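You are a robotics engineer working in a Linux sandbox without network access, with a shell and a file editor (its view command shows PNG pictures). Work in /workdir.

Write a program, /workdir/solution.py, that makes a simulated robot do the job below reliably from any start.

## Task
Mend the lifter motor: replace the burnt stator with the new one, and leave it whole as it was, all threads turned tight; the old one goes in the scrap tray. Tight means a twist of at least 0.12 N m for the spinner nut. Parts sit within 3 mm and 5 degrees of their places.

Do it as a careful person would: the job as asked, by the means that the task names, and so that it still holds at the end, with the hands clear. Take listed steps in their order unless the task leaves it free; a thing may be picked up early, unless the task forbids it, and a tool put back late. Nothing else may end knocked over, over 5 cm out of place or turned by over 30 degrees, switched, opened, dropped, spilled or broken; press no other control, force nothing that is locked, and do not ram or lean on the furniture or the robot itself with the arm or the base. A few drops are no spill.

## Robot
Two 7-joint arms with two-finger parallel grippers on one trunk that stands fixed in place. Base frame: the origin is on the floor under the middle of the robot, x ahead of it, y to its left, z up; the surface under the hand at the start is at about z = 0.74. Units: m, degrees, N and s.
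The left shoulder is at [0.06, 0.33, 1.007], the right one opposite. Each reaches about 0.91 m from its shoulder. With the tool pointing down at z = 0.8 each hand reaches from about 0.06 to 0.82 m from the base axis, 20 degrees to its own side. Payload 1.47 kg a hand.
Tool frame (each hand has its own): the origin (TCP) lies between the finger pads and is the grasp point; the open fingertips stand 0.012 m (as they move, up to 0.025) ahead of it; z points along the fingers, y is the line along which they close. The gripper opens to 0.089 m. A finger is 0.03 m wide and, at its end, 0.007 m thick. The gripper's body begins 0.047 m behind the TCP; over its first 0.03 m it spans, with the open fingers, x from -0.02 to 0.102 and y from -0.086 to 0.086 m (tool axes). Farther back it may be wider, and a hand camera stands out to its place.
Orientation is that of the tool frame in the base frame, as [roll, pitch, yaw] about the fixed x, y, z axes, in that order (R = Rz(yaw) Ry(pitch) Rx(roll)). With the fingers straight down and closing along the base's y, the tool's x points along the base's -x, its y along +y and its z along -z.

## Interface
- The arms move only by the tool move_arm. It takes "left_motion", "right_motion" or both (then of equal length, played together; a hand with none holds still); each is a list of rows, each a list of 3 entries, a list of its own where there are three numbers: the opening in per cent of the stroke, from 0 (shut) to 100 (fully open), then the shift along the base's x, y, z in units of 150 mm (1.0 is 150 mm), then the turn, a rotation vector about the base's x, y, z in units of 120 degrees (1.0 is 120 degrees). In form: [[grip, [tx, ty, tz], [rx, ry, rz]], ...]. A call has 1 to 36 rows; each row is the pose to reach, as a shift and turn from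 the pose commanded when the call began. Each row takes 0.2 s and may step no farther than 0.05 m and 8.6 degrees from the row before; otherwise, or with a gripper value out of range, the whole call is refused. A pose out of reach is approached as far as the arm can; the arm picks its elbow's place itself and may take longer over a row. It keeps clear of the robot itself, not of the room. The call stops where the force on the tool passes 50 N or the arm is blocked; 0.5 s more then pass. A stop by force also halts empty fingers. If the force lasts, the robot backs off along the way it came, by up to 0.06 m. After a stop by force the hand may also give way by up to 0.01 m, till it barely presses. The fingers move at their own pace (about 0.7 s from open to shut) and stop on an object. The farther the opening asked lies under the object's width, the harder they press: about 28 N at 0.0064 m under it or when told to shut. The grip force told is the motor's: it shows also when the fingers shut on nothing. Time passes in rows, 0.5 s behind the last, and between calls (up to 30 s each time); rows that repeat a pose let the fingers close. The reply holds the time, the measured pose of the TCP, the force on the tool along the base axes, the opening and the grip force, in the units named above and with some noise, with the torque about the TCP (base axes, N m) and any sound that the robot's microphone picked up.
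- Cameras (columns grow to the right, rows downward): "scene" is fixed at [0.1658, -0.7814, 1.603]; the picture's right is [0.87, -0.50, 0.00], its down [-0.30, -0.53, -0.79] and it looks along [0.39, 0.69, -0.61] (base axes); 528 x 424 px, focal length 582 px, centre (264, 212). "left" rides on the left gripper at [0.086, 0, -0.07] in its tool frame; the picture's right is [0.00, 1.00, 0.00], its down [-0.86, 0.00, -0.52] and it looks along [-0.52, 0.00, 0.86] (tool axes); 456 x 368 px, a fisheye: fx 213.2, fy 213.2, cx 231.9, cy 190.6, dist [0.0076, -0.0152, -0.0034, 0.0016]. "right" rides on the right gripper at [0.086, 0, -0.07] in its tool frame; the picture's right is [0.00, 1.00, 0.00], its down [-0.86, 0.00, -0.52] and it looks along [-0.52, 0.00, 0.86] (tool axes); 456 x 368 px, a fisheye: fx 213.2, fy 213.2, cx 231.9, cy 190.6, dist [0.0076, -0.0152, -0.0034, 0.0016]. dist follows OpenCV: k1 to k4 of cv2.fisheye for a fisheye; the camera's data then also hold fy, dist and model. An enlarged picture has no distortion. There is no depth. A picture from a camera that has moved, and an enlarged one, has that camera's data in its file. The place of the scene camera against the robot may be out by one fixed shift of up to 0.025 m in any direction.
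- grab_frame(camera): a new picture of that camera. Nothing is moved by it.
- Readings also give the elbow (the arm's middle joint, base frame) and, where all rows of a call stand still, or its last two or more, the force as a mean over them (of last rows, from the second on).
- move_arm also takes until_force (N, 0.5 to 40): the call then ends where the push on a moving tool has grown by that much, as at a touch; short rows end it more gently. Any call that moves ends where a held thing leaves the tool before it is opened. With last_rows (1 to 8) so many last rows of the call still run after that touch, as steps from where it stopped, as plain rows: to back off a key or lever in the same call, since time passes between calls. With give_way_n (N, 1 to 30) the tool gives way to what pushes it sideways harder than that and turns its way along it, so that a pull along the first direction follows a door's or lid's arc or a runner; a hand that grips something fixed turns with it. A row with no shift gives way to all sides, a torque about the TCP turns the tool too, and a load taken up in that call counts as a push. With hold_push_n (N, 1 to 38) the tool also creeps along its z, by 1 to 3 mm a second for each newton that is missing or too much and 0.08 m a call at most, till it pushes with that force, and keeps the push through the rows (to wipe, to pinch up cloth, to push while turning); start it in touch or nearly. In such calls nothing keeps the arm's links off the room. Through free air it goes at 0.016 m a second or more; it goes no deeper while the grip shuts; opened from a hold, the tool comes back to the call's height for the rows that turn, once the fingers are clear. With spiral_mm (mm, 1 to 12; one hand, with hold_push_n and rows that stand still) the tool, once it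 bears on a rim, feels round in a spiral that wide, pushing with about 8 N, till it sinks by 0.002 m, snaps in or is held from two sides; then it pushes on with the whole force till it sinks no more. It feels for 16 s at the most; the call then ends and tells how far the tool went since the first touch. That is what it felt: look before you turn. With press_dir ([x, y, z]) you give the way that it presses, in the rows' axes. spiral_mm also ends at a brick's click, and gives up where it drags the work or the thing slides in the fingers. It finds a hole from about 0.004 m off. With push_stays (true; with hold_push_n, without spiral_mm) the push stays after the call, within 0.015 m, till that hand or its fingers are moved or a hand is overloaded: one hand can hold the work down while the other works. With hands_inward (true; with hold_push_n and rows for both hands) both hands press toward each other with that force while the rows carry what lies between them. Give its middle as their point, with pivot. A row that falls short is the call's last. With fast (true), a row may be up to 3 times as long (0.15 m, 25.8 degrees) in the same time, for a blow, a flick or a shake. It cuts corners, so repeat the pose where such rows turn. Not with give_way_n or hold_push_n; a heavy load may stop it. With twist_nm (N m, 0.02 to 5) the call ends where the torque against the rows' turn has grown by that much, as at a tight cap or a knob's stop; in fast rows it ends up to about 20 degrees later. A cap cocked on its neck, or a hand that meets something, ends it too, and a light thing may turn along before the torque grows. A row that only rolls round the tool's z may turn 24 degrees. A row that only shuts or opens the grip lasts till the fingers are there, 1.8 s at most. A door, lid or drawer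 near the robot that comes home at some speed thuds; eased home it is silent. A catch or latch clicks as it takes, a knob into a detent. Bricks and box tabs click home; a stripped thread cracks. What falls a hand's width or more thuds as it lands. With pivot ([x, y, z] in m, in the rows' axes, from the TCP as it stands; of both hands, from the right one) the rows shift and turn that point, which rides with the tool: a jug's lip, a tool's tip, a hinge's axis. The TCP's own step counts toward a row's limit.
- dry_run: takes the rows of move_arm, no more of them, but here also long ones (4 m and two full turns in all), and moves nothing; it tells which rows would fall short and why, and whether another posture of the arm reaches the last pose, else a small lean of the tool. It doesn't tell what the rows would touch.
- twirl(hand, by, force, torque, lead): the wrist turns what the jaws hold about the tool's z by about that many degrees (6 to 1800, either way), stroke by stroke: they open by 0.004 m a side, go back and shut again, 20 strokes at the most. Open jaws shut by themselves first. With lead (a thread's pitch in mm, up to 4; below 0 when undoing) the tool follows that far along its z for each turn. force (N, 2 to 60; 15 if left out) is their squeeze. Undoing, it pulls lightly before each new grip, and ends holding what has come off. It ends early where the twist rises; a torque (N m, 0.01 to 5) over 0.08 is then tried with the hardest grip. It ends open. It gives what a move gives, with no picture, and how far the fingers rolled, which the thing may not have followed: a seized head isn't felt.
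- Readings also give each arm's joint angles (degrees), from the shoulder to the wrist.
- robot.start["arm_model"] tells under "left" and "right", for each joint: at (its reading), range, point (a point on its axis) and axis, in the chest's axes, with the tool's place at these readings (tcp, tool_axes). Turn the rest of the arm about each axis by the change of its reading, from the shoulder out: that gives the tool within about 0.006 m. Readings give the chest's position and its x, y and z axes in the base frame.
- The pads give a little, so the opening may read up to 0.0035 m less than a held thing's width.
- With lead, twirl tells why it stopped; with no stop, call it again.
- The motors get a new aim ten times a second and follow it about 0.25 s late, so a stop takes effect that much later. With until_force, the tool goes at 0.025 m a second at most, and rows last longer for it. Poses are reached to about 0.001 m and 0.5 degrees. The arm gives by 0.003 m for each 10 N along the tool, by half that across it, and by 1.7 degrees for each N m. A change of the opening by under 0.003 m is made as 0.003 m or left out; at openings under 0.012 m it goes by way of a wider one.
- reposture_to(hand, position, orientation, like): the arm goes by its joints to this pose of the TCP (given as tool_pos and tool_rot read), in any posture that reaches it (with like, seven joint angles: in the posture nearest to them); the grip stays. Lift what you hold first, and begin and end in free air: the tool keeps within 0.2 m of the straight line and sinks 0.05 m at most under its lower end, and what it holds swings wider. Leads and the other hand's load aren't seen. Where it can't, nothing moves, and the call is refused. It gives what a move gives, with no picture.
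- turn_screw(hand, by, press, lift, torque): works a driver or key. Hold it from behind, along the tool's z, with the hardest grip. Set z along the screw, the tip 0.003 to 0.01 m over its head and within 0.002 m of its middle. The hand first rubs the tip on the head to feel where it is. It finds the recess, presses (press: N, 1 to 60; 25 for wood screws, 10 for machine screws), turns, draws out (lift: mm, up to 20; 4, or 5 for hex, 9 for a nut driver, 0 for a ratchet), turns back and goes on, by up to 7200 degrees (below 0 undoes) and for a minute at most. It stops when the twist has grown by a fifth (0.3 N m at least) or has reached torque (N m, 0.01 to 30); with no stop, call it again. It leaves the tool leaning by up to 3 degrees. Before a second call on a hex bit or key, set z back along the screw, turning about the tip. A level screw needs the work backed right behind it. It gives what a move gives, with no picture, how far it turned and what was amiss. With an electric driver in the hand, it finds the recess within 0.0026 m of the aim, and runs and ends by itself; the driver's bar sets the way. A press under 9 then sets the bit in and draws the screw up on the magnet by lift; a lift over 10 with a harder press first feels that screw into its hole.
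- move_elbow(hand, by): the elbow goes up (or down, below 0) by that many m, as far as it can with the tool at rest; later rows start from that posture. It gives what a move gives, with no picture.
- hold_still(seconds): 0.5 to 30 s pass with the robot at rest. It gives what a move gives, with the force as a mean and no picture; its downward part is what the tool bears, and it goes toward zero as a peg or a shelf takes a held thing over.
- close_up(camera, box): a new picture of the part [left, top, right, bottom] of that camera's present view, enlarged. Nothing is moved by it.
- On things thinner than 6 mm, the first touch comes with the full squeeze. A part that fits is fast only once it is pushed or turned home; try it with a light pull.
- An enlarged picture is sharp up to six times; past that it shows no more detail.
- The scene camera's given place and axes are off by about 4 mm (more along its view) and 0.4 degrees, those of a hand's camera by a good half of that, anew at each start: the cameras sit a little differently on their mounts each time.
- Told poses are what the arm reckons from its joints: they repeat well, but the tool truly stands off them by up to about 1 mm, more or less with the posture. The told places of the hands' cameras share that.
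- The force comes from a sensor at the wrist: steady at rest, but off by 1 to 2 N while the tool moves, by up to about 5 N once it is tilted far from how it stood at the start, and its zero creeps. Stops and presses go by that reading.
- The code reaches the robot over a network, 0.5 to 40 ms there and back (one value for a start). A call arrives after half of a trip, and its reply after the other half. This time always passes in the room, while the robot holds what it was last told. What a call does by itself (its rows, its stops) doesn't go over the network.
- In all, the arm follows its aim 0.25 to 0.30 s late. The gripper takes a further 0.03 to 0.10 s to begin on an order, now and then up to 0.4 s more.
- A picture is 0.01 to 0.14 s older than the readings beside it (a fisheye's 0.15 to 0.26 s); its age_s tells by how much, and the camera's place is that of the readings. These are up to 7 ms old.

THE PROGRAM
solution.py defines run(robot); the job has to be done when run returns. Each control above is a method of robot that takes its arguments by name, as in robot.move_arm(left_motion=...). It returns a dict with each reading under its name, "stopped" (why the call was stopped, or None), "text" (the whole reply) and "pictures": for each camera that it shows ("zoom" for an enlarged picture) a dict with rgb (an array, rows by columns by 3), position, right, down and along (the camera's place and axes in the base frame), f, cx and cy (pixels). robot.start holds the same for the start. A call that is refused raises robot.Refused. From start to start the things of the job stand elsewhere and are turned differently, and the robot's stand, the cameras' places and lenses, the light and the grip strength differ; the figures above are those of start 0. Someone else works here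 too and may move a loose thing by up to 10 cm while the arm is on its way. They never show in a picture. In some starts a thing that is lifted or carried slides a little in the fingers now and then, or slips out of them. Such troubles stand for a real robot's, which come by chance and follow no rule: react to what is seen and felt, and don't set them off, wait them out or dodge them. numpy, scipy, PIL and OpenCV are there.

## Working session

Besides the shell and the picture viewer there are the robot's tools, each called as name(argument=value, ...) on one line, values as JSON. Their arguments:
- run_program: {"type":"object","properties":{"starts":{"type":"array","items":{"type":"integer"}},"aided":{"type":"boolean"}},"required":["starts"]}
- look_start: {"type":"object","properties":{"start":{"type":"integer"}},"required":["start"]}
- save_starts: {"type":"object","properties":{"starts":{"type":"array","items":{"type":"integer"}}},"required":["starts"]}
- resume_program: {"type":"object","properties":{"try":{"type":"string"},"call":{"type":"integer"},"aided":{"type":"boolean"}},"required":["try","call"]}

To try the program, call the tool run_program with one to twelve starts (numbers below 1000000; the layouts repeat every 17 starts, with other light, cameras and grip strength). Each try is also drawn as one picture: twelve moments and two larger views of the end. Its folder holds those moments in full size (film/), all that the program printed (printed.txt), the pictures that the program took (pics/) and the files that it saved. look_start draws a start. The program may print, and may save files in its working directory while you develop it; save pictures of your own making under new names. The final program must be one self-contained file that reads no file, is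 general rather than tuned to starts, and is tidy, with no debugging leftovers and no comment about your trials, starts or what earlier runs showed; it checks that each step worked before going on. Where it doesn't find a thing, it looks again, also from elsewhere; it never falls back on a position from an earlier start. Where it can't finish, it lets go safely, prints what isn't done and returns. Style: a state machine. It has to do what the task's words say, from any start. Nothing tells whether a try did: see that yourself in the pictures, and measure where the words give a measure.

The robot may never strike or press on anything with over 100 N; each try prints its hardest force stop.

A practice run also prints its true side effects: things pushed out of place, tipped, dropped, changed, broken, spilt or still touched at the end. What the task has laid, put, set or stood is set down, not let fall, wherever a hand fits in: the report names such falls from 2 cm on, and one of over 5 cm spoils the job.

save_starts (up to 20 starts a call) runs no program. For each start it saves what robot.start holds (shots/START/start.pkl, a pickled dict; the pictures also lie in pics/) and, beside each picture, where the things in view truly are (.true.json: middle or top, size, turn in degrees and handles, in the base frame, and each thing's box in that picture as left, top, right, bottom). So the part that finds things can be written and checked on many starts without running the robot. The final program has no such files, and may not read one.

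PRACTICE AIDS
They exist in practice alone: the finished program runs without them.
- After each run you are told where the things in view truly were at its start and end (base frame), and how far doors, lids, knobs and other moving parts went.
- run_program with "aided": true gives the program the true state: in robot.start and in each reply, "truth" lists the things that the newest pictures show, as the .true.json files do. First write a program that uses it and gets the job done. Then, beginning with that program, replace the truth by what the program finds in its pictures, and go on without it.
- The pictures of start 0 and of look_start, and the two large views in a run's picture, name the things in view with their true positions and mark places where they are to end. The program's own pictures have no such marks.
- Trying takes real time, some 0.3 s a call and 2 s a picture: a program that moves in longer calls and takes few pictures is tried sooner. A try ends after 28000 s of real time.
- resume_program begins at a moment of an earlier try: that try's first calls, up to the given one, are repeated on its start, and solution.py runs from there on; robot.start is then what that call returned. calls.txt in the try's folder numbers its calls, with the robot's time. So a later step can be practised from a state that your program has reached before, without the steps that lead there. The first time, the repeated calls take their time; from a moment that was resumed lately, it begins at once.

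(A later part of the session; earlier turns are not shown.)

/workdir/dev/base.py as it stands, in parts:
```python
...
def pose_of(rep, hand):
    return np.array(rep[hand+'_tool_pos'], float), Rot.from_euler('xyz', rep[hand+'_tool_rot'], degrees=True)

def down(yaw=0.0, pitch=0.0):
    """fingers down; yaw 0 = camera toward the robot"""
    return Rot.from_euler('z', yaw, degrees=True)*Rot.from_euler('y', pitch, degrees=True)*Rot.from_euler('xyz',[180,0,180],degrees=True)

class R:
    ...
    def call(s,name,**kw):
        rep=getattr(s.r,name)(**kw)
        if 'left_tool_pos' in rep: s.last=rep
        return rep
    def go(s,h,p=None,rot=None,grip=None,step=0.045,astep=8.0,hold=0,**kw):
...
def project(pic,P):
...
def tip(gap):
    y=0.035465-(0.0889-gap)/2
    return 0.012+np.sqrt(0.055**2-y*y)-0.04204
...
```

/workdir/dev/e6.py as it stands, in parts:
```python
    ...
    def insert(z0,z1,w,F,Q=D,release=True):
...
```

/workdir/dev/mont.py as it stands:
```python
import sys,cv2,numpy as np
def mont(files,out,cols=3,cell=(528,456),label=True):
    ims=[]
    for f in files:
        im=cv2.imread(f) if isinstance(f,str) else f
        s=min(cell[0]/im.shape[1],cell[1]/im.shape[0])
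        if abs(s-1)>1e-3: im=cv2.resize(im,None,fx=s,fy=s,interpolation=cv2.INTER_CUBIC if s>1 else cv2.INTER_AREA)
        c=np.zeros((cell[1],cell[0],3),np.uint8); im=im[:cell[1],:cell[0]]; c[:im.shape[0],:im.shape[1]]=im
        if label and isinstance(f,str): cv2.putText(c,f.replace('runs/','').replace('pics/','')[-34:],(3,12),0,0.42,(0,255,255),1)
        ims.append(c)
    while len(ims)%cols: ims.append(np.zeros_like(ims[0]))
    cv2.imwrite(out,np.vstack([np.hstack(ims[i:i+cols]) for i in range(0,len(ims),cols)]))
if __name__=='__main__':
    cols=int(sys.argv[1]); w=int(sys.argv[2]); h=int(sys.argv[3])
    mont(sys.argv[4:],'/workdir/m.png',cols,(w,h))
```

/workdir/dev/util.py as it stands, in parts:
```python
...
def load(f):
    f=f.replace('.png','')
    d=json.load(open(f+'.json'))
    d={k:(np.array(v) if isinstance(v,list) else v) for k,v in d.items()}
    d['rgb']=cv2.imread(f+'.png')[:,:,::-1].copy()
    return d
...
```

View /workdir/m.png

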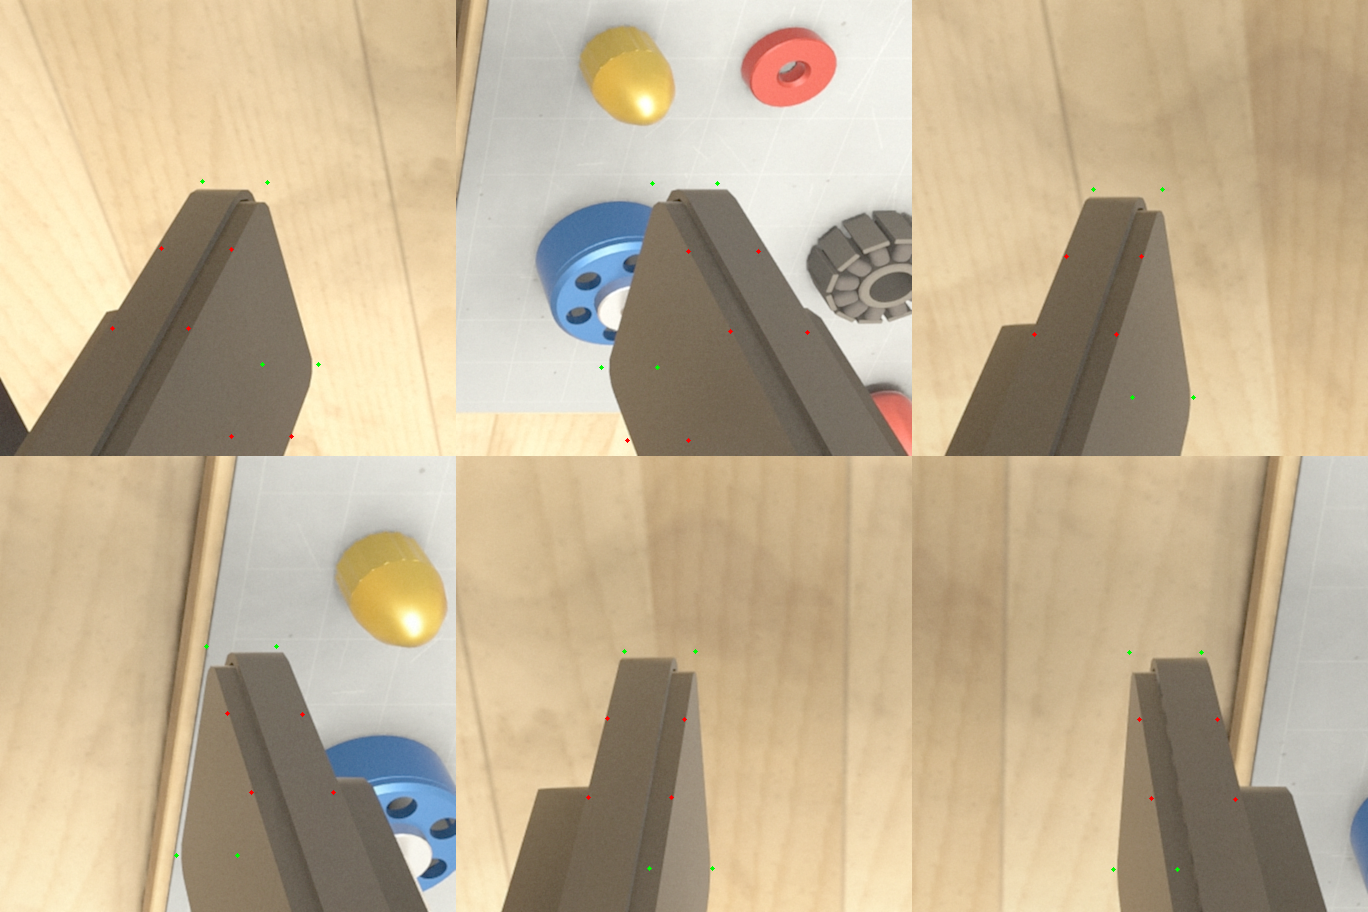

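```bash
cd /workdir; python3 - <<'E'
import sys,pickle,json; sys.path.insert(0,'/workdir/dev')
from base import *
np.set_printoptions(precision=2,suppress=True,linewidth=200)
D=pickle.load(open('/workdir/runs/009_start6/cal.pkl','rb'))
X=[]
for k,v in D.items():
    for z in v:
        p,Rm=z['tool']; X.append(Rm.T@(z['position']-p)*1000)
X=np.array(X); print(X.mean(0),X.std(0)); print(X[:12]); print(D['bell'][0].keys(), D['bell'][0]['position'], D['bell'][0]['right'], D['bell'][0]['age_s'] if 'age_s' in D['bell'][0] else None)
import glob
names=set()
for f in glob.glob('shots/*/pics/*.true.json'):
    for o in json.load(open(f))['things']:
        if o['name'] not in names: names.add(o['name']); print(f,o)
d=pickle.load(open('shots/6/start.pkl','rb')); print(d.keys()); print(d['arm_model']['left'])
print({k:(v if k!='rgb' else v.shape) for k,v in d['pictures']['left'].items()})
for s in range(17):
    d=pickle.load(open(f'shots/{s}/start.pkl','rb'))
    for h in('left','right'):
        pic=d['pictures'][h]; p,q=pose_of(d,h)
        print(s,h,q.inv().apply(np.array(pic['position'])-p)*1000,q.inv().apply(pic['along']),pic['rgb'].shape,pic['f'],pic['cx'],pic['cy'],end=' | ')
    print(d['pictures']['scene']['rgb'].shape)
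E
sed -n 1,60p runs/007_start6/printed.txt | cut -c1-260
```

```text
[ 85.61   0.11 -70.84] [0.3  0.27 0.15]
[[ 85.5    0.3  -70.7 ]
 [ 85.36  -0.35 -71.1 ]
 [ 85.35   0.2  -70.8 ]
 [ 85.82   0.05 -70.65]
 [ 85.94  -0.55 -70.7 ]
 [ 86.27   0.35 -71.05]
 [ 85.25   0.15 -71.  ]
 [ 85.35  -0.44 -71.  ]
 [ 85.05   0.33 -70.9 ]
 [ 85.68   0.22 -70.85]
 [ 85.72  -0.14 -71.  ]
 [ 85.75   0.57 -70.8 ]]
dict_keys(['position', 'right', 'down', 'along', 'f', 'cx', 'cy', 'age_s', 'rgb', 'tool']) [0.56 0.08 0.91] [ 1. -0. -0.] 0.188
shots/3/pics/000_scene.true.json {'name': 'new stator', 'centre': [0.682, -0.035, 0.761], 'size': [0.035, 0.035, 0.014], 'yaw': -144.0, 'tilt': 0, 'foot_top_z': [0.754, 0.768], 'box': [274, 251, 290, 266]}
shots/3/pics/000_scene.true.json {'name': 'lifter propeller', 'centre': [0.69, 0.08, 0.808], 'size': [0.2, 0.021, 0.01], 'yaw': -90.0, 'tilt': 0, 'foot_top_z': [0.803, 0.813], 'box': [211, 246, 276, 305]}
shots/3/pics/000_scene.true.json {'name': 'propeller washer', 'centre': [0.69, 0.08, 0.816], 'size': [0.022, 0.022, 0.006], 'yaw': -90.0, 'tilt': 0, 'foot_top_z': [0.813, 0.819], 'box': [240, 271, 251, 277]}
shots/3/pics/000_scene.true.json {'name': 'motor bell', 'centre': [0.69, 0.08, 0.804], 'size': [0.042, 0.042, 0.046], 'yaw': -90.0, 'tilt': 0, 'foot_top_z': [0.781, 0.827], 'box': [235, 271, 255, 290]}
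shots/3/pics/000_scene.true.json {'name': 'spinner nut', 'centre': [0.69, 0.08, 0.832], 'size': [0.02, 0.02, 0.025], 'yaw': -90.0, 'tilt': 0, 'foot_top_z': [0.819, 0.844], 'box': [240, 262, 250, 274]}
shots/3/pics/000_scene.true.json {'name': 'scrap tray', 'top': [0.773, -0.114, 0.758], 'size': [0.084, 0.064], 'yaw': 12.0}
shots/3/pics/000_scene.true.json {'name': 'motor repair board', 'centre': [0.69, 0.08, 0.755], 'size': [0.42, 0.26, 0.03], 'yaw': -90.0, 'tilt': 0, 'foot_top_z': [0.74, 0.77], 'box': [131, 221, 351, 399]}
shots/8/pics/000_scene.true.json {'name': 'burnt stator', 'centre': [0.64, 0.18, 0.785], 'size': [0.035, 0.035, 0.014], 'yaw': -90.0, 'tilt': 0, 'foot_top_z': [0.778, 0.792], 'box': [280, 270, 303, 284]}
shots/8/pics/000_scene.true.json {'name': 'motor boom', 'centre': [0.64, 0.246, 0.774], 'size': [0.173, 0.042, 0.041], 'yaw': -90.0, 'tilt': 0, 'foot_top_z': [0.754, 0.795], 'box': [203, 282, 305, 364]}
shots/8/pics/000_scene.true.json {'name': 'orange crew t-shirt', 'centre': [0.398, -0.4, 0.77], 'corners': [[0.305, -0.305, 0.755], [0.388, -0.506, 0.753], [0.511, -0.436, 0.746], [0.399, -0.3, 0.749]], 'top_z': 0.828, 'own_corners': [[0.321, -0.379, 0.742], [0.387, -0.429, 0.745], [0.386, -0.486, 0.741], [0.343, -0.311, 0.741]], 'lies_open': 0.18, 'neck': [0.497, -0.425, 0.749]}
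dict_keys(['stopped', 'text', 'time', 'left_tool_pos', 'left_tool_rot', 'left_wrist_force', 'left_wrist_torque', 'left_finger_gap', 'left_grasp_force', 'left_joint angles', 'left_elbow', 'right_tool_pos', 'right_tool_rot', 'right_wrist_force', 'right_wrist_torque', 'right_finger_gap', 'right_grasp_force', 'right_joint angles', 'right_elbow', 'chest position', 'chest axes', 'pictures', 'arm_model'])
{'at': [86.57, 26.39, -99.4, 111.47, 27.03, 74.89, 158.47], 'range': [[-175.0, 175.0], [-116.0, 118.0], [-175.0, 175.0], [-3.0, 181.0], [-175.0, 175.0], [-95.0, 178.0], [-175.0, 175.0]], 'point': [[0.06, 0.33, 0.0], [0.06, 0.33, 0.0], [0.0678, 0.2, 0.2625], [0.119, 0.2108, 0.2663], [0.4564, 0.3056, 0.2438], [0.4564, 0.3056, 0.2438], [0.5272, 0.3334, 0.1468]], 'axis': [[0.0, 0.0, -1.0], [0.9982, 0.0599, 0.0], [-0.0266, 0.4437, -0.8958], [-0.2159, 0.8724, 0.4385], [-0.8986, -0.3532, 0.2603], [-0.3659, 0.9306, -0.0004], [-0.0006, 0.0002, 1.0]], 'slides': [False, False, False, False, False, False, False], 'tcp': [0.5273, 0.3333, -0.003], 'tool_axes': [[-1.0, 0.0012, -0.0006], [0.0012, 1.0, -0.0002], [0.0006, -0.0002, -1.0]]}
{'position': array([0.44, 0.33, 1.07]), 'right': array([ 0.,  1., -0.]), 'down': array([ 0.86, -0.  ,  0.52]), 'along': array([ 0.52, -0.  , -0.86]), 'f': 213.2, 'cx': 231.9, 'cy': 190.6, 'fy': 213.2, 'dist': array([ 0.01, -0.02, -0.  ,  0.  ]), 'model': 'fisheye', 'age_s': 0.184, 'rgb': (368, 456, 3)}
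0 left [ 86.08  -0.15 -70.75] [-0.52 -0.    0.86] (368, 456, 3) 213.2 231.9 190.6 | 0 right [ 85.78  -0.35 -70.05] [-0.52 -0.    0.86] (368, 456, 3) 213.2 231.9 190.6 | (424, 528, 3)
1 left [ 85.98  -0.12 -70.85] [-0.52  0.    0.86] (368, 456, 3) 213.2 231.9 190.6 | 1 right [ 85.7  -0.3 -70. ] [-0.52  0.    0.86] (368, 456, 3) 213.2 231.9 190.6 | (424, 528, 3)
2 left [ 85.38  -0.05 -70.85] [-0.52 -0.    0.86] (368, 456, 3) 213.2 231.9 190.6 | 2 right [ 85.3  -0.  -70.3] [-0.52 -0.    0.86] (368, 456, 3) 213.2 231.9 190.6 | (424, 528, 3)
3 left [ 85.4  -0.  -70.8] [-0.52 -0.    0.86] (368, 456, 3) 213.2 231.9 190.6 | 3 right [ 85.5   0.2 -70.3] [-0.52  0.    0.86] (368, 456, 3) 213.2 231.9 190.6 | (424, 528, 3)
4 left [ 85.7   0.1 -70.7] [-0.52  0.    0.86] (368, 456, 3) 213.2 231.9 190.6 | 4 right [ 85.8    0.03 -70.1 ] [-0.52  0.    0.86] (368, 456, 3) 213.2 231.9 190.6 | (424, 528, 3)
5 left [ 86.    0.5 -70.9] [-0.52 -0.    0.86] (368, 456, 3) 213.2 231.9 190.6 | 5 right [ 85.68   0.3  -70.05] [-0.52 -0.    0.86] (368, 456, 3) 213.2 231.9 190.6 | (424, 528, 3)
6 left [ 85.4   -0.25 -71.1 ] [-0.52 -0.    0.86] (368, 456, 3) 213.2 231.9 190.6 | 6 right [ 85.3    0.15 -70.1 ] [-0.52 -0.    0.86] (368, 456, 3) 213.2 231.9 190.6 | (424, 528, 3)
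7 left [ 85.85   0.22 -71.  ] [-0.52  0.    0.86] (368, 456, 3) 213.2 231.9 190.6 | 7 right [ 86.3  -0.4 -70.1] [-0.52  0.    0.86] (368, 456, 3) 213.2 231.9 190.6 | (424, 528, 3)
8 left [ 85.68  -0.53 -70.65] [-0.52  0.    0.86] (368, 456, 3) 213.2 231.9 190.6 | 8 right [ 85.4   -0.18 -70.1 ] [-0.52  0.    0.86] (368, 456, 3) 213.2 231.9 190.6 | (424, 528, 3)
9 left [ 85.38   0.03 -71.15] [-0.52 -0.    0.86] (368, 456, 3) 213.2 231.9 190.6 | 9 right [ 85.38  -0.   -70.35] [-0.52 -0.    0.86] (368, 456, 3) 213.2 231.9 190.6 | (424, 528, 3)
10 left [ 85.6   -0.15 -70.4 ] [-0.52  0.    0.86] (368, 456, 3) 213.2 231.9 190.6 | 10 right [ 85.6  -0.1 -70. ] [-0.52  0.    0.86] (368, 456, 3) 213.2 231.9 190.6 | (424, 528, 3)
11 left [ 85.72  -0.2  -70.85] [-0.52 -0.    0.86] (368, 456, 3) 213.2 231.9 190.6 | 11 right [ 85.1    0.05 -69.8 ] [-0.52 -0.    0.86] (368, 456, 3) 213.2 231.9 190.6 | (424, 528, 3)
12 left [ 85.7    0.13 -70.7 ] [-0.52  0.    0.86] (368, 456, 3) 213.2 231.9 190.6 | 12 right [ 85.6  -0.4 -70.2] [-0.52  0.    0.86] (368, 456, 3) 213.2 231.9 190.6 | (424, 528, 3)
13 left [ 85.4   -0.05 -70.6 ] [-0.52  0.    0.86] (368, 456, 3) 213.2 231.9 190.6 | 13 right [ 85.4  -0.  -70. ] [-0.52  0.    0.86] (368, 456, 3) 213.2 231.9 190.6 | (424, 528, 3)
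14 left [ 86.02   0.   -70.55] [-0.52 -0.    0.86] (368, 456, 3) 213.2 231.9 190.6 | 14 right [ 85.9   0.1 -70.2] [-0.52 -0.    0.86] (368, 456, 3) 213.2 231.9 190.6 | (424, 528, 3)
15 left [ 85.6    0.15 -70.9 ] [-0.52  0.    0.86] (368, 456, 3) 213.2 231.9 190.6 | 15 right [ 86.04   0.43 -70.  ] [-0.52 -0.    0.86] (368, 456, 3) 213.2 231.9 190.6 | (424, 528, 3)
16 left [ 85.62  -0.05 -70.75] [-0.52 -0.    0.86] (368, 456, 3) 213.2 231.9 190.6 | 16 right [ 85.5   0.3 -69.6] [-0.52  0.    0.86] (368, 456, 3) 213.2 231.9 190.6 | (424, 528, 3)
touch t 284.9 [0.6401, 0.1998, 0.7961] [180.0, -0.1, 90.0] F [-0.6, -0.1, 0.8] T [0.01, 0.02, -0.01] gap 0.0 gf 21.3 stop stopped in row 10 (left hand): the force on the tool changed by as much as was asked; the commanded pose now lies on the row's line, as fa
time: 286.8 | left_tool_pos: [0.6412, 0.1997, 0.7951] | left_tool_rot: [179.8, 0.0, 90.0] | left_wrist_force: [-13.3, 2.0, 24.8] | left_mean force: [-10.72, 1.63, 20.26] | left_still pressing with: 25 | left_wrist_torque: [0.09, 0.32, 0.0] | left_finger_gap: 0
time: 292.8 | right_tool_pos: [0.5496, -0.0004, 0.9286] | right_tool_rot: [-180.0, -44.9, 36.7] | right_wrist_force: [1.1, -2.3, 0.0] | right_wrist_torque: [0.23, 0.11, 0.25] | right_finger_gap: 0.0888 | right_grasp_force: 0.1 | right_joint angles: [21.2, 11.9
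above 294.3 L [0.6419, 0.1993, 0.7962] [-3.6, -0.4, 3.8] R [0.625, 0.1083, 0.8784] [179.8, -44.4, 36.7] [1.1, -2.3, 0.6] 0.058 stopped in row 4 (right hand): the force on the tool passed its limit at 50 N (the readings are from after the stop); the commanded p
down 297.8 L [0.6422, 0.1993, 0.7963] [-3.1, -0.1, 3.9] R [0.6345, 0.126, 0.8093] [-179.6, -45.1, 36.7] [1.1, -2.2, 0.4] 0.058 None None
shut 298.7 L [0.6424, 0.1994, 0.7963] [-2.4, -0.2, 3.8] R [0.6346, 0.1263, 0.8094] [-179.5, -45.2, 36.7] [0.8, -1.8, 0.2] 0.0417 None None
lift 299.7 L [0.6424, 0.1995, 0.7964] [-2.8, -0.1, 4.0] R [0.6346, 0.1265, 0.8098] [180.0, -44.8, 37.2] [-0.4, -1.2, -3.3] 0.0417 None None
lift 300.6 L [0.6424, 0.1995, 0.7974] [-3.5, 0.0, 5.9] R [0.6348, 0.1269, 0.8117] [179.5, -44.6, 37.5] [0.2, 0.3, -8.0] 0.0417 None None
lift 301.7 L [0.6429, 0.1999, 0.796] [0.0, -0.5, 2.3] R [0.636, 0.1255, 0.82] [-179.5, -45.5, 36.5] [-1.2, -1.8, 2.4] 0.0417 None None
lift 302.7 L [0.6429, 0.2, 0.796] [0.0, -0.2, 2.3] R [0.6349, 0.1265, 0.814] [179.6, -45.0, 37.2] [0.4, -1.9, -0.6] 0.0417 None None
lift 304.4 L [0.6428, 0.2, 0.796] [0.2, -0.3, 3.6] R [0.635, 0.1259, 0.8182] [-179.6, -44.9, 36.7] [0.1, -0.8, 0.7] 0.0417 None None
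lift 305.4 L [0.6427, 0.2, 0.796] [-0.1, -0.3, 3.6] R [0.6349, 0.1259, 0.8183] [179.8, -45.1, 37.1] [0.8, -1.3, 0.5] 0.0417 None None
lift 307.1 L [0.6427, 0.2, 0.796] [-0.1, -0.3, 3.6] R [0.6356, 0.126, 0.8223] [179.7, -45.1, 37.2] [0.9, -2.0, -0.3] 0.0417 None None
lift 308.1 L [0.6427, 0.2, 0.796] [-0.1, -0.2, 3.7] R [0.6347, 0.1267, 0.8223] [-179.6, -44.9, 36.7] [1.0, -1.9, -0.4] 0.0417 None None
lift 309.0 L [0.6427, 0.2, 0.796] [-0.1, -0.2, 3.6] R [0.6353, 0.1259, 0.8231] [179.7, -45.1, 37.2] [1.0, -2.0, -0.3] 0.0417 None None
lift 310.0 L [0.6427, 0.2, 0.796] [-0.1, -0.1, 3.5] R [0.6342, 0.1266, 0.8262] [179.7, -45.1, 37.2] [1.0, -2.1, -0.2] 0.0417 None None
lift 310.9 L [0.6427, 0.2, 0.796] [-0.2, -0.2, 3.8] R [0.6354, 0.1261, 0.8264] [-179.6, -44.9, 36.7] [1.1, -2.0, -0.4] 0.0417 None None
lift 311.9 L [0.6427, 0.2, 0.796] [-0.1, -0.2, 3.7] R [0.6356, 0.127, 0.8283] [-179.6, -44.8, 36.7] [1.0, -2.0, -0.4] 0.0417 None None
lift 312.8 L [0.6427, 0.2, 0.796] [-0.2, -0.1, 3.7] R [0.6349, 0.126, 0.8301] [179.7, -45.0, 37.2] [0.9, -2.1, -0.4] 0.0417 None None
lift 313.8 L [0.6427, 0.2, 0.796] [-0.1, -0.2, 3.8] R [0.635, 0.126, 0.831] [179.7, -45.0, 37.2] [0.8, -2.1, -0.5] 0.0417 None None
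up 315.3 L [0.6427, 0.2, 0.796] [-0.2, -0.1, 4.0] R [0.6359, 0.1263, 0.8505] [-179.6, -45.1, 36.7] [1.0, -2.1, -0.2] 0.0417 None None
     new stator [0.728, 0.141, 0.761] 150.0 0
     lifter propeller [0.694, 0.129, 0.759] -87.0 0
     propeller washer [0.595, 0.069, 0.757] -90.0 0
     motor bell [0.642, 0.13, 0.845] -90.0 0
     spinner nut [0.551, 0.071, 0.766] -106.0 0
     burnt stator [0.641, 0.13, 0.785] -89.0 0
     motor boom [0.641, 0.195, 0.774] -90.0 0
put 321.4 L [0.6427, 0.2, 0.7961] [0.5, -0.3, 1.3] R [0.5554, -0.004, 0.7829] [-179.9, -45.2, 36.9] [1.2, -1.9, 0.8] 0.0417 stopped in row 16 (right hand): the force on the tool changed by as much as was asked; the commanded pose now lies on the row's line, as
     new stator [0.728, 0.141, 0.761] 150.0 0
     lifter propeller [0.694, 0.129, 0.759] -87.0 0
     propeller washer [0.595, 0.069, 0.757] -90.0 0
     motor bell [0.562, -0.001, 0.777] -90.0 0
     spinner nut [0.551, 0.071, 0.766] -106.0 0
     burnt stator [0.641, 0.13, 0.785] -89.0 0
     motor boom [0.641, 0.195, 0.774] -90.0 0
above 325.3 L [0.643, 0.2002, 0.7967] [0.6, 0.5, 1.3] R [0.6343, 0.1252, 0.8663] [179.8, -45.0, 37.3] [0.1, -2.6, -1.4] 0.0507 None None
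down 328.4 L [0.6427, 0.1998, 0.7963] [-0.5, -0.5, 1.3] R [0.6355, 0.1263, 0.8087] [-179.6, -44.8, 36.7] [0.9, -2.1, 0.1] 0.0507 None None
shut 330.1 L [0.6427, 0.1998, 0.7963] [-0.3, -0.5, 0.9] R [0.6355, 0.1262, 0.8085] [-179.6, -44.8, 36.7] [0.7, -1.9, 0.2] 0.0344 None None
lift 331.1 L [0.6428, 0.1998, 0.7963] [-0.3, -0.3, 0.9] R [0.6352, 0.1262, 0.8091] [179.8, -45.0, 37.2] [0.6, -2.0, 0.2] 0.0344 None None
lift 332.8 L [0.6427, 0.1998, 0.7963] [-0.5, -0.2, 0.8] R [0.6336, 0.1263, 0.8109] [179.8, -45.1, 37.2] [1.9, -2.2, -0.2] 0.0344 None None
lift 333.8 L [0.6427, 0.1998, 0.7963] [-0.2, -0.4, 0.6] R [0.6341, 0.126, 0.8129] [179.8, -45.0, 37.2] [0.6, -2.1, -0.5] 0.0344 None None
lift 334.7 L [0.6428, 0.1998, 0.7963] [0.0, -0.6, 0.6] R [0.635, 0.1263, 0.8138] [-179.5, -44.8, 36.2] [0.8, -1.8, -0.2] 0.0344 None None
lift 335.7 L [0.6428, 0.1998, 0.7963] [0.0, -0.3, 0.7] R [0.6347, 0.1262, 0.8151] [179.9, -45.0, 37.2] [0.8, -1.7, -0.2] 0.0344 None None
lift 336.6 L [0.6428, 0.1998, 0.7963] [0.0, -0.3, 0.7] R [0.6347, 0.1263, 0.8173] [179.8, -45.0, 37.2] [1.1, -2.2, -0.3] 0.0344 None None
lift 337.6 L [0.6427, 0.1998, 0.7963] [-0.5, -0.3, 1.0] R [0.6342, 0.1256, 0.8183] [179.9, -45.0, 37.1] [0.8, -1.4, -0.3] 0.0344 None None
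lift 338.5 L [0.6428, 0.1999, 0.7965] [0.0, 0.0, 0.8] R [0.6352, 0.126, 0.819] [-179.7, -45.4, 36.9] [0.2, -1.9, -0.2] 0.0344 None None
lift 339.6 L [0.6427, 0.1998, 0.7963] [0.1, -0.3, 0.6] R [0.6346, 0.1257, 0.8213] [-180.0, -45.0, 37.1] [0.5, -1.8, -0.4] 0.0344 None None
lift 340.6 L [0.6428, 0.1998, 0.7963] [-0.2, -0.4, 0.8] R [0.6347, 0.1256, 0.8234] [-180.0, -45.0, 37.1] [1.0, -2.3, -0.4] 0.0344 None None
lift 341.5 L [0.6428, 0.1998, 0.7963] [-0.4, -0.2, 0.8] R [0.6345, 0.1271, 0.8243] [-180.0, -45.0, 36.6] [0.9, -2.2, -0.5] 0.0344 None None
lift 342.5 L [0.6428, 0.1998, 0.7963] [-0.3, -0.4, 0.6] R [0.6352, 0.1255, 0.8251] [179.9, -45.0, 37.1] [0.9, -2.3, -0.4] 0.0344 None None
lift 343.4 L [0.6428, 0.1998, 0.7963] [-0.3, -0.4, 0.8] R [0.6342, 0.1259, 0.8276] [180.0, -45.0, 37.1] [0.9, -2.4, -0.3] 0.0344 None None
lift 344.4 L [0.6428, 0.1998, 0.7963] [0.0, -0.6, 0.7] R [0.6349, 0.1255, 0.8288] [180.0, -45.0, 37.1] [0.9, -2.4, -0.4] 0.0344 None None
up 345.3 L [0.6428, 0.1999, 0.7963] [-0.1, -0.4, 0.6] R [0.6347, 0.1264, 0.8482] [180.0, -45.0, 37.1] [1.0, -2.2, -0.2] 0.0344 None None
     new stator [0.728, 0.141, 0.761] 150.0 0
     lifter propeller [0.694, 0.129, 0.759] -87.0 0
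     propeller washer [0.595, 0.069, 0.757] -90.0 0
     motor bell [0.562, -0.001, 0.777] -90.0 0
     spinner nut [0.551, 0.071, 0.766] -106.0 0
     burnt stator [0.641, 0.129, 0.825] -89.0 0
```

```bash
cd /workdir; cat > dev/e8.py <<'E'
def run(robot):
    r=R(robot); h='left'; log=[]
    r.go(h,[0.6,0.2,0.95],down(-90))
    r.go(h,[0.64,0.13,0.93],down(-90))
    cmd=np.zeros(3)
    def step(d,tag,**kw):
        nonlocal cmd
        rep=r.call('move_arm',left_motion=[[100.,(np.array(d)/150).tolist(),[0,0,0]]],**kw); cmd=cmd+d
        g=r.call('grab_frame',camera=h); pic=g['pictures'][h]
        A=np.array([pic['right'],pic['down'],pic['along']])
        log.append((tag,cmd.copy(),np.array(rep['left_tool_pos']),np.array(rep['left_tool_rot']),np.array(pic['position']),A,np.array(rep['left_joint angles']),rep['time'],np.array(g.get('left_tool_pos',[0,0,0]))))
        return rep
    print(step([0,0,0],'0')['text'])
    for i in range(12): step([0,0,-3.3],'z')
    for i in range(12): step([0.2,0,3.3*(-1)**i],'x+z')
    for i in range(10): step([0,0.3,0],'y')
    for i in range(8): step([0,0,-2.0],'slow',until_force=4)
    for i in range(6): step([0,0,30*(-1)**i],'big')
    pickle.dump(log,open('log.pkl','wb'))
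E
cat dev/base.py dev/e8.py > solution.py
```

```text
(no output)
```

run_program(starts=[6], aided=true)

```text
start 6: the program ran to its end; ended at 42 s after 100 calls; force stops 0; side effects: none; picture: runs/010_start6/film.png
truly, at the start (base frame, m): new stator middle [0.723, 0.141, 0.761], turned 149.0 degrees; lifter propeller middle [0.64, 0.13, 0.808], turned -90.0 degrees; propeller washer middle [0.64, 0.13, 0.816], turned -90.0 degrees; motor bell middle [0.64, 0.13, 0.804], turned -90.0 degrees; spinner nut middle [0.64, 0.13, 0.832], turned -90.0 degrees; burnt stator middle [0.64, 0.13, 0.785], turned -90.0 degrees; scrap tray top [0.67, -0.109, 0.753], turned 133.0 degrees; motor boom middle [0.64, 0.195, 0.774], turned -90.0 degrees; motor repair board middle [0.64, 0.13, 0.755], turned -90.0 degrees; scrap tray middle [0.67, -0.111, 0.761], turned 133.0 degrees
truly, at the end (base frame, m): new stator middle [0.723, 0.141, 0.761], turned 149.0 degrees; lifter propeller middle [0.64, 0.13, 0.808], turned -90.0 degrees; propeller washer middle [0.64, 0.13, 0.816], turned -90.0 degrees; motor bell middle [0.64, 0.13, 0.804], turned -90.0 degrees; spinner nut middle [0.64, 0.13, 0.832], turned -90.0 degrees; burnt stator middle [0.64, 0.13, 0.785], turned -90.0 degrees; scrap tray top [0.67, -0.109, 0.753], turned 133.0 degrees; motor boom middle [0.64, 0.195, 0.774], turned -90.0 degrees; motor repair board middle [0.64, 0.13, 0.755], turned -90.0 degrees; motor repair leaflet middle [0.912, 0.122, 0.873], turned -89.0 degrees; scrap tray middle [0.67, -0.111, 0.761], turned 133.0 degrees
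time: 4.7
left_tool_pos: [0.6397, 0.1295, 0.93]
left_tool_rot: [179.7, -0.2, 89.9]
left_wrist_force: [0.0, 0.1, -0.1]
left_mean force: [0.14, 0.12, -0.06]
left_wrist_torque: [-0.01, 0.01, 0.0]
left_finger_gap: 0.0888
left_grasp_force: 0.1
left_joint angles: [54.0, 39.2, -49.6, 81.6, 30.0, 72.7, 91.9]
left_elbow: [0.2169, 0.1821, 1.2121]
right_tool_pos: [0.3867, -0.0581, 1.0912]
right_tool_rot: [-180.0, 0.0, -179.9]
right_wrist_force: [0.1, -0.1, -0.1]
right_mean force: [0.12, -0.07, -0.04]
right_wrist_torque: [0.03, 0.01, 0.0]
right_finger_gap: 0.0888
right_grasp_force: 0.1
right_joint angles: [36.0, -10.2, 3.4, 107.5, 0.6, 82.7, -140.9]
right_elbow: [0.0579, -0.328, 1.3049]
left joints allow a turn about the tool's z of: [290.0, -90.0]
chest position: [0.0001, -0.0001, 1.0071]
chest axes: [[1.0, 0.0, 0.0], [0.0, 1.0, 0.0], [0.0, 0.0, 1.0]]
```

```bash
cd /workdir; python3 - <<'E'
import pickle,numpy as np
from scipy.spatial.transform import Rotation as Rot
np.set_printoptions(precision=2,suppress=True,linewidth=220,sign=' ',floatmode='fixed')
L=pickle.load(open('runs/010_start6/log.pkl','rb'))
p0=L[0][2]; c0=L[0][4]; A0=L[0][5]
for t,cmd,p,e,c,A,j,tm,p2 in L:
    rv=Rot.from_matrix(A.T@A0).as_rotvec(degrees=True)
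    tc=c+Rot.from_rotvec(rv,degrees=True).apply(p0-c0)
    print(f'{t:4s}',cmd,'told-cmd',(p-p0)*1000-cmd,'cam-cmd',(c-c0)*1000-cmd,'tcp via cam',(tc-p0)*1000-cmd,'rot',rv,e,tm)
E
```

```text
0    [ 0.00  0.00  0.00] told-cmd [ 0.00  0.00  0.00] cam-cmd [ 0.00  0.00  0.00] tcp via cam [ 0.00 -0.00  0.00] rot [-0.00  0.00  0.00] [179.70  -0.20  89.90] 4.7
z    [ 0.00  0.00 -3.30] told-cmd [-0.10  0.30 -0.20] cam-cmd [-0.20  0.10  0.20] tcp via cam [-0.23  0.13  0.16] rot [ 0.03  0.01 -0.01] [179.70  -0.20  89.90] 5.4
z    [ 0.00  0.00 -6.60] told-cmd [ 0.30  0.10  0.10] cam-cmd [ 0.10  0.00  0.40] tcp via cam [ 0.07  0.03  0.36] rot [ 0.03  0.01 -0.01] [179.70  -0.20  89.90] 6.2
z    [ 0.00  0.00 -9.90] told-cmd [ 0.50  0.20  0.10] cam-cmd [ 0.20  0.40  0.30] tcp via cam [ 0.18  0.43  0.26] rot [ 0.03  0.01 -0.01] [179.70  -0.20  89.90] 7.0
z    [  0.00   0.00 -13.20] told-cmd [ 0.20  0.00 -0.30] cam-cmd [ 0.10  0.10  0.10] tcp via cam [ 0.02  0.13  0.06] rot [ 0.03  0.03 -0.02] [179.80  -0.20  89.90] 7.7
z    [  0.00   0.00 -16.50] told-cmd [ 0.60  0.00 -0.20] cam-cmd [ 0.10  0.10  0.20] tcp via cam [ 0.07  0.13  0.16] rot [ 0.02 -0.00 -0.02] [179.70  -0.20  89.90] 8.5
z    [  0.00   0.00 -19.80] told-cmd [ 0.50 -0.10  0.10] cam-cmd [ 0.40  0.00  0.50] tcp via cam [ 0.37  0.02  0.47] rot [ 0.02 -0.00 -0.02] [179.70  -0.20  89.90] 9.3
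z    [  0.00   0.00 -23.10] told-cmd [ 0.40  0.00 -0.00] cam-cmd [ 0.10  0.10  0.10] tcp via cam [ 0.11  0.13  0.06] rot [ 0.03  0.01  0.01] [179.70  -0.20  89.90] 10.0
z    [  0.00   0.00 -26.40] told-cmd [ 0.00  0.30 -0.10] cam-cmd [-0.10  0.10  0.30] tcp via cam [-0.14  0.12  0.27] rot [ 0.02  0.03 -0.01] [179.80  -0.20  89.90] 10.8
z    [  0.00   0.00 -29.70] told-cmd [ 0.20  0.20 -0.00] cam-cmd [ 0.10  0.20  0.40] tcp via cam [ 0.08  0.22  0.38] rot [ 0.01  0.02  0.01] [179.70  -0.20  89.90] 11.6
z    [  0.00   0.00 -33.00] told-cmd [ 0.30  0.10  0.10] cam-cmd [-0.10  0.00  0.30] tcp via cam [-0.10  0.02  0.28] rot [ 0.01  0.02  0.01] [179.70  -0.20  89.90] 12.3
z    [  0.00   0.00 -36.30] told-cmd [ 0.20  0.40  0.50] cam-cmd [ 0.00  0.40  0.80] tcp via cam [ 0.04  0.47  0.71] rot [ 0.06  0.00  0.03] [179.70  -0.30  89.90] 13.1
z    [  0.00   0.00 -39.60] told-cmd [ 0.50  0.10  0.20] cam-cmd [ 0.20 -0.10  0.40] tcp via cam [ 0.21 -0.07  0.37] rot [ 0.02 -0.03 -0.02] [179.70  -0.20  89.90] 13.9
x+z  [  0.20   0.00 -36.30] told-cmd [ 0.10  0.10  0.40] cam-cmd [-0.10 -0.20  0.70] tcp via cam [-0.11 -0.16  0.65] rot [ 0.03 -0.00 -0.01] [179.70  -0.20  89.90] 14.8
x+z  [  0.40   0.00 -39.60] told-cmd [-0.00  0.10 -0.30] cam-cmd [-0.00  0.00 -0.10] tcp via cam [-0.00  0.01 -0.11] rot [ 0.01 -0.00 -0.00] [179.70  -0.20  89.90] 15.5
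x+z  [  0.60   0.00 -36.30] told-cmd [-0.00  0.30 -0.30] cam-cmd [-0.20  0.10 -0.10] tcp via cam [-0.17  0.12 -0.13] rot [ 0.02 -0.02 -0.00] [179.70  -0.20  89.90] 16.3
x+z  [  0.80   0.00 -39.60] told-cmd [-0.00  0.20 -0.70] cam-cmd [ 0.10 -0.10 -0.40] tcp via cam [ 0.07 -0.10 -0.41] rot [ 0.00  0.02 -0.01] [179.70  -0.20  89.90] 17.1
x+z  [  1.00   0.00 -36.30] told-cmd [ 0.40 -0.20  0.50] cam-cmd [ 0.20 -0.30  0.80] tcp via cam [ 0.23 -0.27  0.76] rot [ 0.03 -0.00  0.02] [179.70  -0.20  89.90] 17.8
x+z  [  1.20   0.00 -39.60] told-cmd [ 0.40 -0.30  0.20] cam-cmd [ 0.20 -0.20  0.60] tcp via cam [ 0.21 -0.18  0.58] rot [ 0.02 -0.01 -0.00] [179.70  -0.20  89.90] 18.6
x+z  [  1.40   0.00 -36.30] told-cmd [ 0.10 -0.20  0.10] cam-cmd [-0.20 -0.60  0.20] tcp via cam [-0.19 -0.58  0.18] rot [ 0.01 -0.00  0.01] [179.70  -0.20  89.90] 19.4
x+z  [  1.60   0.00 -39.60] told-cmd [-0.20 -0.40 -0.00] cam-cmd [-0.00 -0.40  0.10] tcp via cam [-0.04 -0.36  0.06] rot [ 0.03  0.02 -0.01] [179.70  -0.20  89.90] 20.1
x+z  [  1.80   0.00 -36.30] told-cmd [-0.20 -0.10  0.20] cam-cmd [-0.50 -0.10  0.40] tcp via cam [-0.45 -0.09  0.38] rot [ 0.01 -0.02  0.02] [179.70  -0.20  89.90] 20.9
x+z  [  2.00   0.00 -39.60] told-cmd [ 0.90  0.20  0.20] cam-cmd [ 0.90  0.10  0.20] tcp via cam [ 0.85  0.12  0.17] rot [ 0.02  0.02 -0.02] [179.70  -0.20  89.90] 21.7
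x+z  [  2.20   0.00 -36.30] told-cmd [ 0.60  0.30  0.10] cam-cmd [ 0.30  0.20  0.50] tcp via cam [ 0.31  0.21  0.48] rot [ 0.01 -0.01 -0.00] [179.70  -0.20  89.90] 22.4
x+z  [  2.40   0.00 -39.60] told-cmd [ 0.40  0.00  0.20] cam-cmd [ 0.30  0.10  0.50] tcp via cam [ 0.29  0.12  0.48] rot [ 0.01 -0.00 -0.01] [179.70  -0.20  89.90] 23.2
y    [  2.40   0.30 -39.60] told-cmd [ 0.30 -0.40 -0.00] cam-cmd [ 0.20 -0.20  0.40] tcp via cam [ 0.19 -0.19  0.39] rot [ 0.01 -0.00 -0.01] [179.70  -0.20  89.90] 24.0
y    [  2.40   0.60 -39.60] told-cmd [ 0.30 -0.70  0.10] cam-cmd [ 0.20 -0.60  0.40] tcp via cam [ 0.19 -0.59  0.39] rot [ 0.01 -0.00 -0.01] [179.70  -0.20  89.90] 24.7
y    [  2.40   0.90 -39.60] told-cmd [ 0.90  0.30  0.20] cam-cmd [ 0.50  0.20  0.40] tcp via cam [ 0.48  0.20  0.40] rot [ 0.00  0.02  0.00] [179.70  -0.20  89.90] 25.5
y    [  2.40   1.20 -39.60] told-cmd [ 0.90 -0.10  0.10] cam-cmd [ 0.50 -0.20  0.40] tcp via cam [ 0.47 -0.18  0.38] rot [ 0.01  0.01 -0.00] [179.70  -0.20  89.90] 26.2
y    [  2.40   1.50 -39.60] told-cmd [-0.30  0.00  0.10] cam-cmd [-0.20 -0.20  0.60] tcp via cam [-0.21 -0.18  0.57] rot [ 0.02 -0.00 -0.01] [179.70  -0.20  89.90] 27.0
y    [  2.40   1.80 -39.60] told-cmd [-0.20 -0.30  0.10] cam-cmd [-0.20 -0.50  0.60] tcp via cam [-0.21 -0.49  0.58] rot [ 0.01  0.00 -0.00] [179.70  -0.20  89.90] 27.8
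y    [  2.40   2.10 -39.60] told-cmd [ 0.20  0.30 -0.00] cam-cmd [ 0.20  0.30  0.60] tcp via cam [ 0.16  0.32  0.57] rot [ 0.02  0.02 -0.01] [179.70  -0.20  89.90] 28.6
y    [  2.40   2.40 -39.60] told-cmd [ 0.10 -0.10 -0.00] cam-cmd [ 0.20 -0.10  0.60] tcp via cam [ 0.16 -0.06  0.55] rot [ 0.03  0.01 -0.02] [179.70  -0.20  89.90] 29.3
y    [  2.40   2.70 -39.60] told-cmd [ 0.10 -0.40  0.10] cam-cmd [ 0.20 -0.40  0.60] tcp via cam [ 0.16 -0.37  0.56] rot [ 0.02  0.01 -0.02] [179.70  -0.20  89.90] 30.1
y    [  2.40   3.00 -39.60] told-cmd [ 0.10 -0.70 -0.00] cam-cmd [ 0.20 -0.70  0.60] tcp via cam [ 0.16 -0.67  0.56] rot [ 0.02  0.01 -0.02] [179.70  -0.20  89.90] 30.9
slow [  2.40   3.00 -41.60] told-cmd [ 0.90  0.20 -0.30] cam-cmd [ 0.80  0.30  0.20] tcp via cam [ 0.77  0.32  0.18] rot [ 0.02  0.02 -0.00] [179.70  -0.20  89.90] 31.6
slow [  2.40   3.00 -43.60] told-cmd [ 0.70  0.20 -0.20] cam-cmd [ 0.60  0.10 -0.10] tcp via cam [ 0.58  0.12 -0.12] rot [ 0.02  0.00 -0.01] [179.70  -0.20  89.90] 32.4
slow [  2.40   3.00 -45.60] told-cmd [ 0.60  0.40 -0.40] cam-cmd [ 0.60  0.30  0.00] tcp via cam [ 0.58  0.30 -0.01] rot [ 0.00  0.00 -0.01] [179.70  -0.20  89.90] 33.1
slow [  2.40   3.00 -47.60] told-cmd [ 0.60  0.40 -0.40] cam-cmd [ 0.50  0.00  0.10] tcp via cam [ 0.44  0.01  0.08] rot [ 0.01  0.02 -0.03] [179.70  -0.20  89.90] 33.9
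slow [  2.40   3.00 -49.60] told-cmd [ 0.40 -0.60 -0.10] cam-cmd [ 0.40 -0.70  0.20] tcp via cam [ 0.40 -0.68  0.17] rot [ 0.02 -0.02 -0.01] [179.70  -0.20  89.90] 34.7
slow [  2.40   3.00 -51.60] told-cmd [ 0.40 -0.20 -0.40] cam-cmd [ 0.40 -0.40 -0.20] tcp via cam [ 0.39 -0.36 -0.25] rot [ 0.03  0.02  0.01] [179.70  -0.20  89.90] 35.5
slow [  2.40   3.00 -53.60] told-cmd [ 0.40 -0.10  0.50] cam-cmd [ 0.40 -0.30  0.50] tcp via cam [ 0.42 -0.29  0.48] rot [ 0.01 -0.03 -0.02] [179.70  -0.20  89.90] 36.2
slow [  2.40   3.00 -55.60] told-cmd [ 0.70 -0.20 -0.10] cam-cmd [ 0.50 -0.20  0.10] tcp via cam [ 0.49 -0.18  0.08] rot [ 0.01 -0.00 -0.01] [179.70  -0.20  89.90] 37.0
big  [  2.40   3.00 -25.60] told-cmd [-0.10  0.00 -0.30] cam-cmd [-0.40 -0.20  0.10] tcp via cam [-0.38 -0.20  0.10] rot [ 0.00 -0.02 -0.00] [179.70  -0.20  89.90] 37.8
big  [  2.40   3.00 -55.60] told-cmd [ 0.20  0.20  0.10] cam-cmd [-0.00  0.10  0.30] tcp via cam [-0.01  0.13  0.27] rot [ 0.02 -0.00 -0.01] [179.70  -0.20  89.90] 38.7
big  [  2.40   3.00 -25.60] told-cmd [-0.00 -0.40 -1.00] cam-cmd [-0.10 -0.40 -0.40] tcp via cam [-0.12 -0.37 -0.44] rot [ 0.02 -0.03 -0.04] [179.70  -0.20  89.80] 39.4
big  [  2.40   3.00 -55.60] told-cmd [ 0.40  0.50  0.10] cam-cmd [-0.00  0.10  0.20] tcp via cam [-0.03  0.12  0.17] rot [ 0.02  0.03  0.00] [179.70  -0.20  89.90] 40.4
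big  [  2.40   3.00 -25.60] told-cmd [ 0.30 -0.40 -0.10] cam-cmd [ 0.10 -0.60  0.60] tcp via cam [ 0.14 -0.60  0.60] rot [-0.00 -0.06 -0.02] [179.70  -0.20  89.90] 41.1
big  [  2.40   3.00 -55.60] told-cmd [ 0.10  0.40  0.80] cam-cmd [-0.00  0.00  0.60] tcp via cam [-0.01  0.01  0.58] rot [ 0.01  0.02  0.02] [179.70  -0.20  89.90] 41.9
```

```bash
cd /workdir; cat > dev/handov.py <<'E'
import sys,pickle; sys.path.insert(0,'/workdir/dev')
from mont import mont
from base import *
import itertools
def boxes(g):
    t=tip(g); h=g/2
    B=[]
    for s in(-1,1):
        B+=[((-.015,.015),(s*h,s*(h+.0075)),(t-.02,t)),((-.015,.015),(s*h,s*(h+.013)),(t-.045,t-.02))]
    B+=[((-.02,.02),(-h-.042,h+.042),(-.077,t-.045)),((-.04,.04),(-.06,.06),(-.16,-.077)),((.0,.11),(-.022,.022),(-.12,-.047)),((-.075,-.04),(-.025,.025),(-.16,-.11)),((-.045,.045),(-.045,.045),(-.3,-.16))]
    return B
ims=[]
for s,h in((12,'right'),(4,'right'),(16,'left'),(11,'left'),(10,'left'),(6,'right')):
    d=pickle.load(open(f'shots/{s}/start.pkl','rb')); pic=d['pictures']['scene']; p,q=pose_of(d,h)
    im=cv2.resize(pic['rgb'][:,:,::-1],None,fx=2,fy=2,interpolation=cv2.INTER_CUBIC)
    for b in boxes(0.0889):
        C=np.array(list(itertools.product(*b))); uv=project(pic,p+q.apply(C))*2+.5
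        for i in range(8):
            for k in(1,2,4):
                if i&k==0: cv2.line(im,tuple(uv[i].astype(int)),tuple(uv[i|k].astype(int)),(0,255,0),1)
    c=(project(pic,p+q.apply([0.02,0,-.1]))[0]*2).astype(int)
    im=cv2.copyMakeBorder(im,400,400,400,400,0)
    ims.append(im[c[1]+100:c[1]+700,c[0]+150:c[0]+650])
mont(ims,'/workdir/m.png',3,(500,600))
E
python3 dev/handov.py
```

```text
(no output)
```

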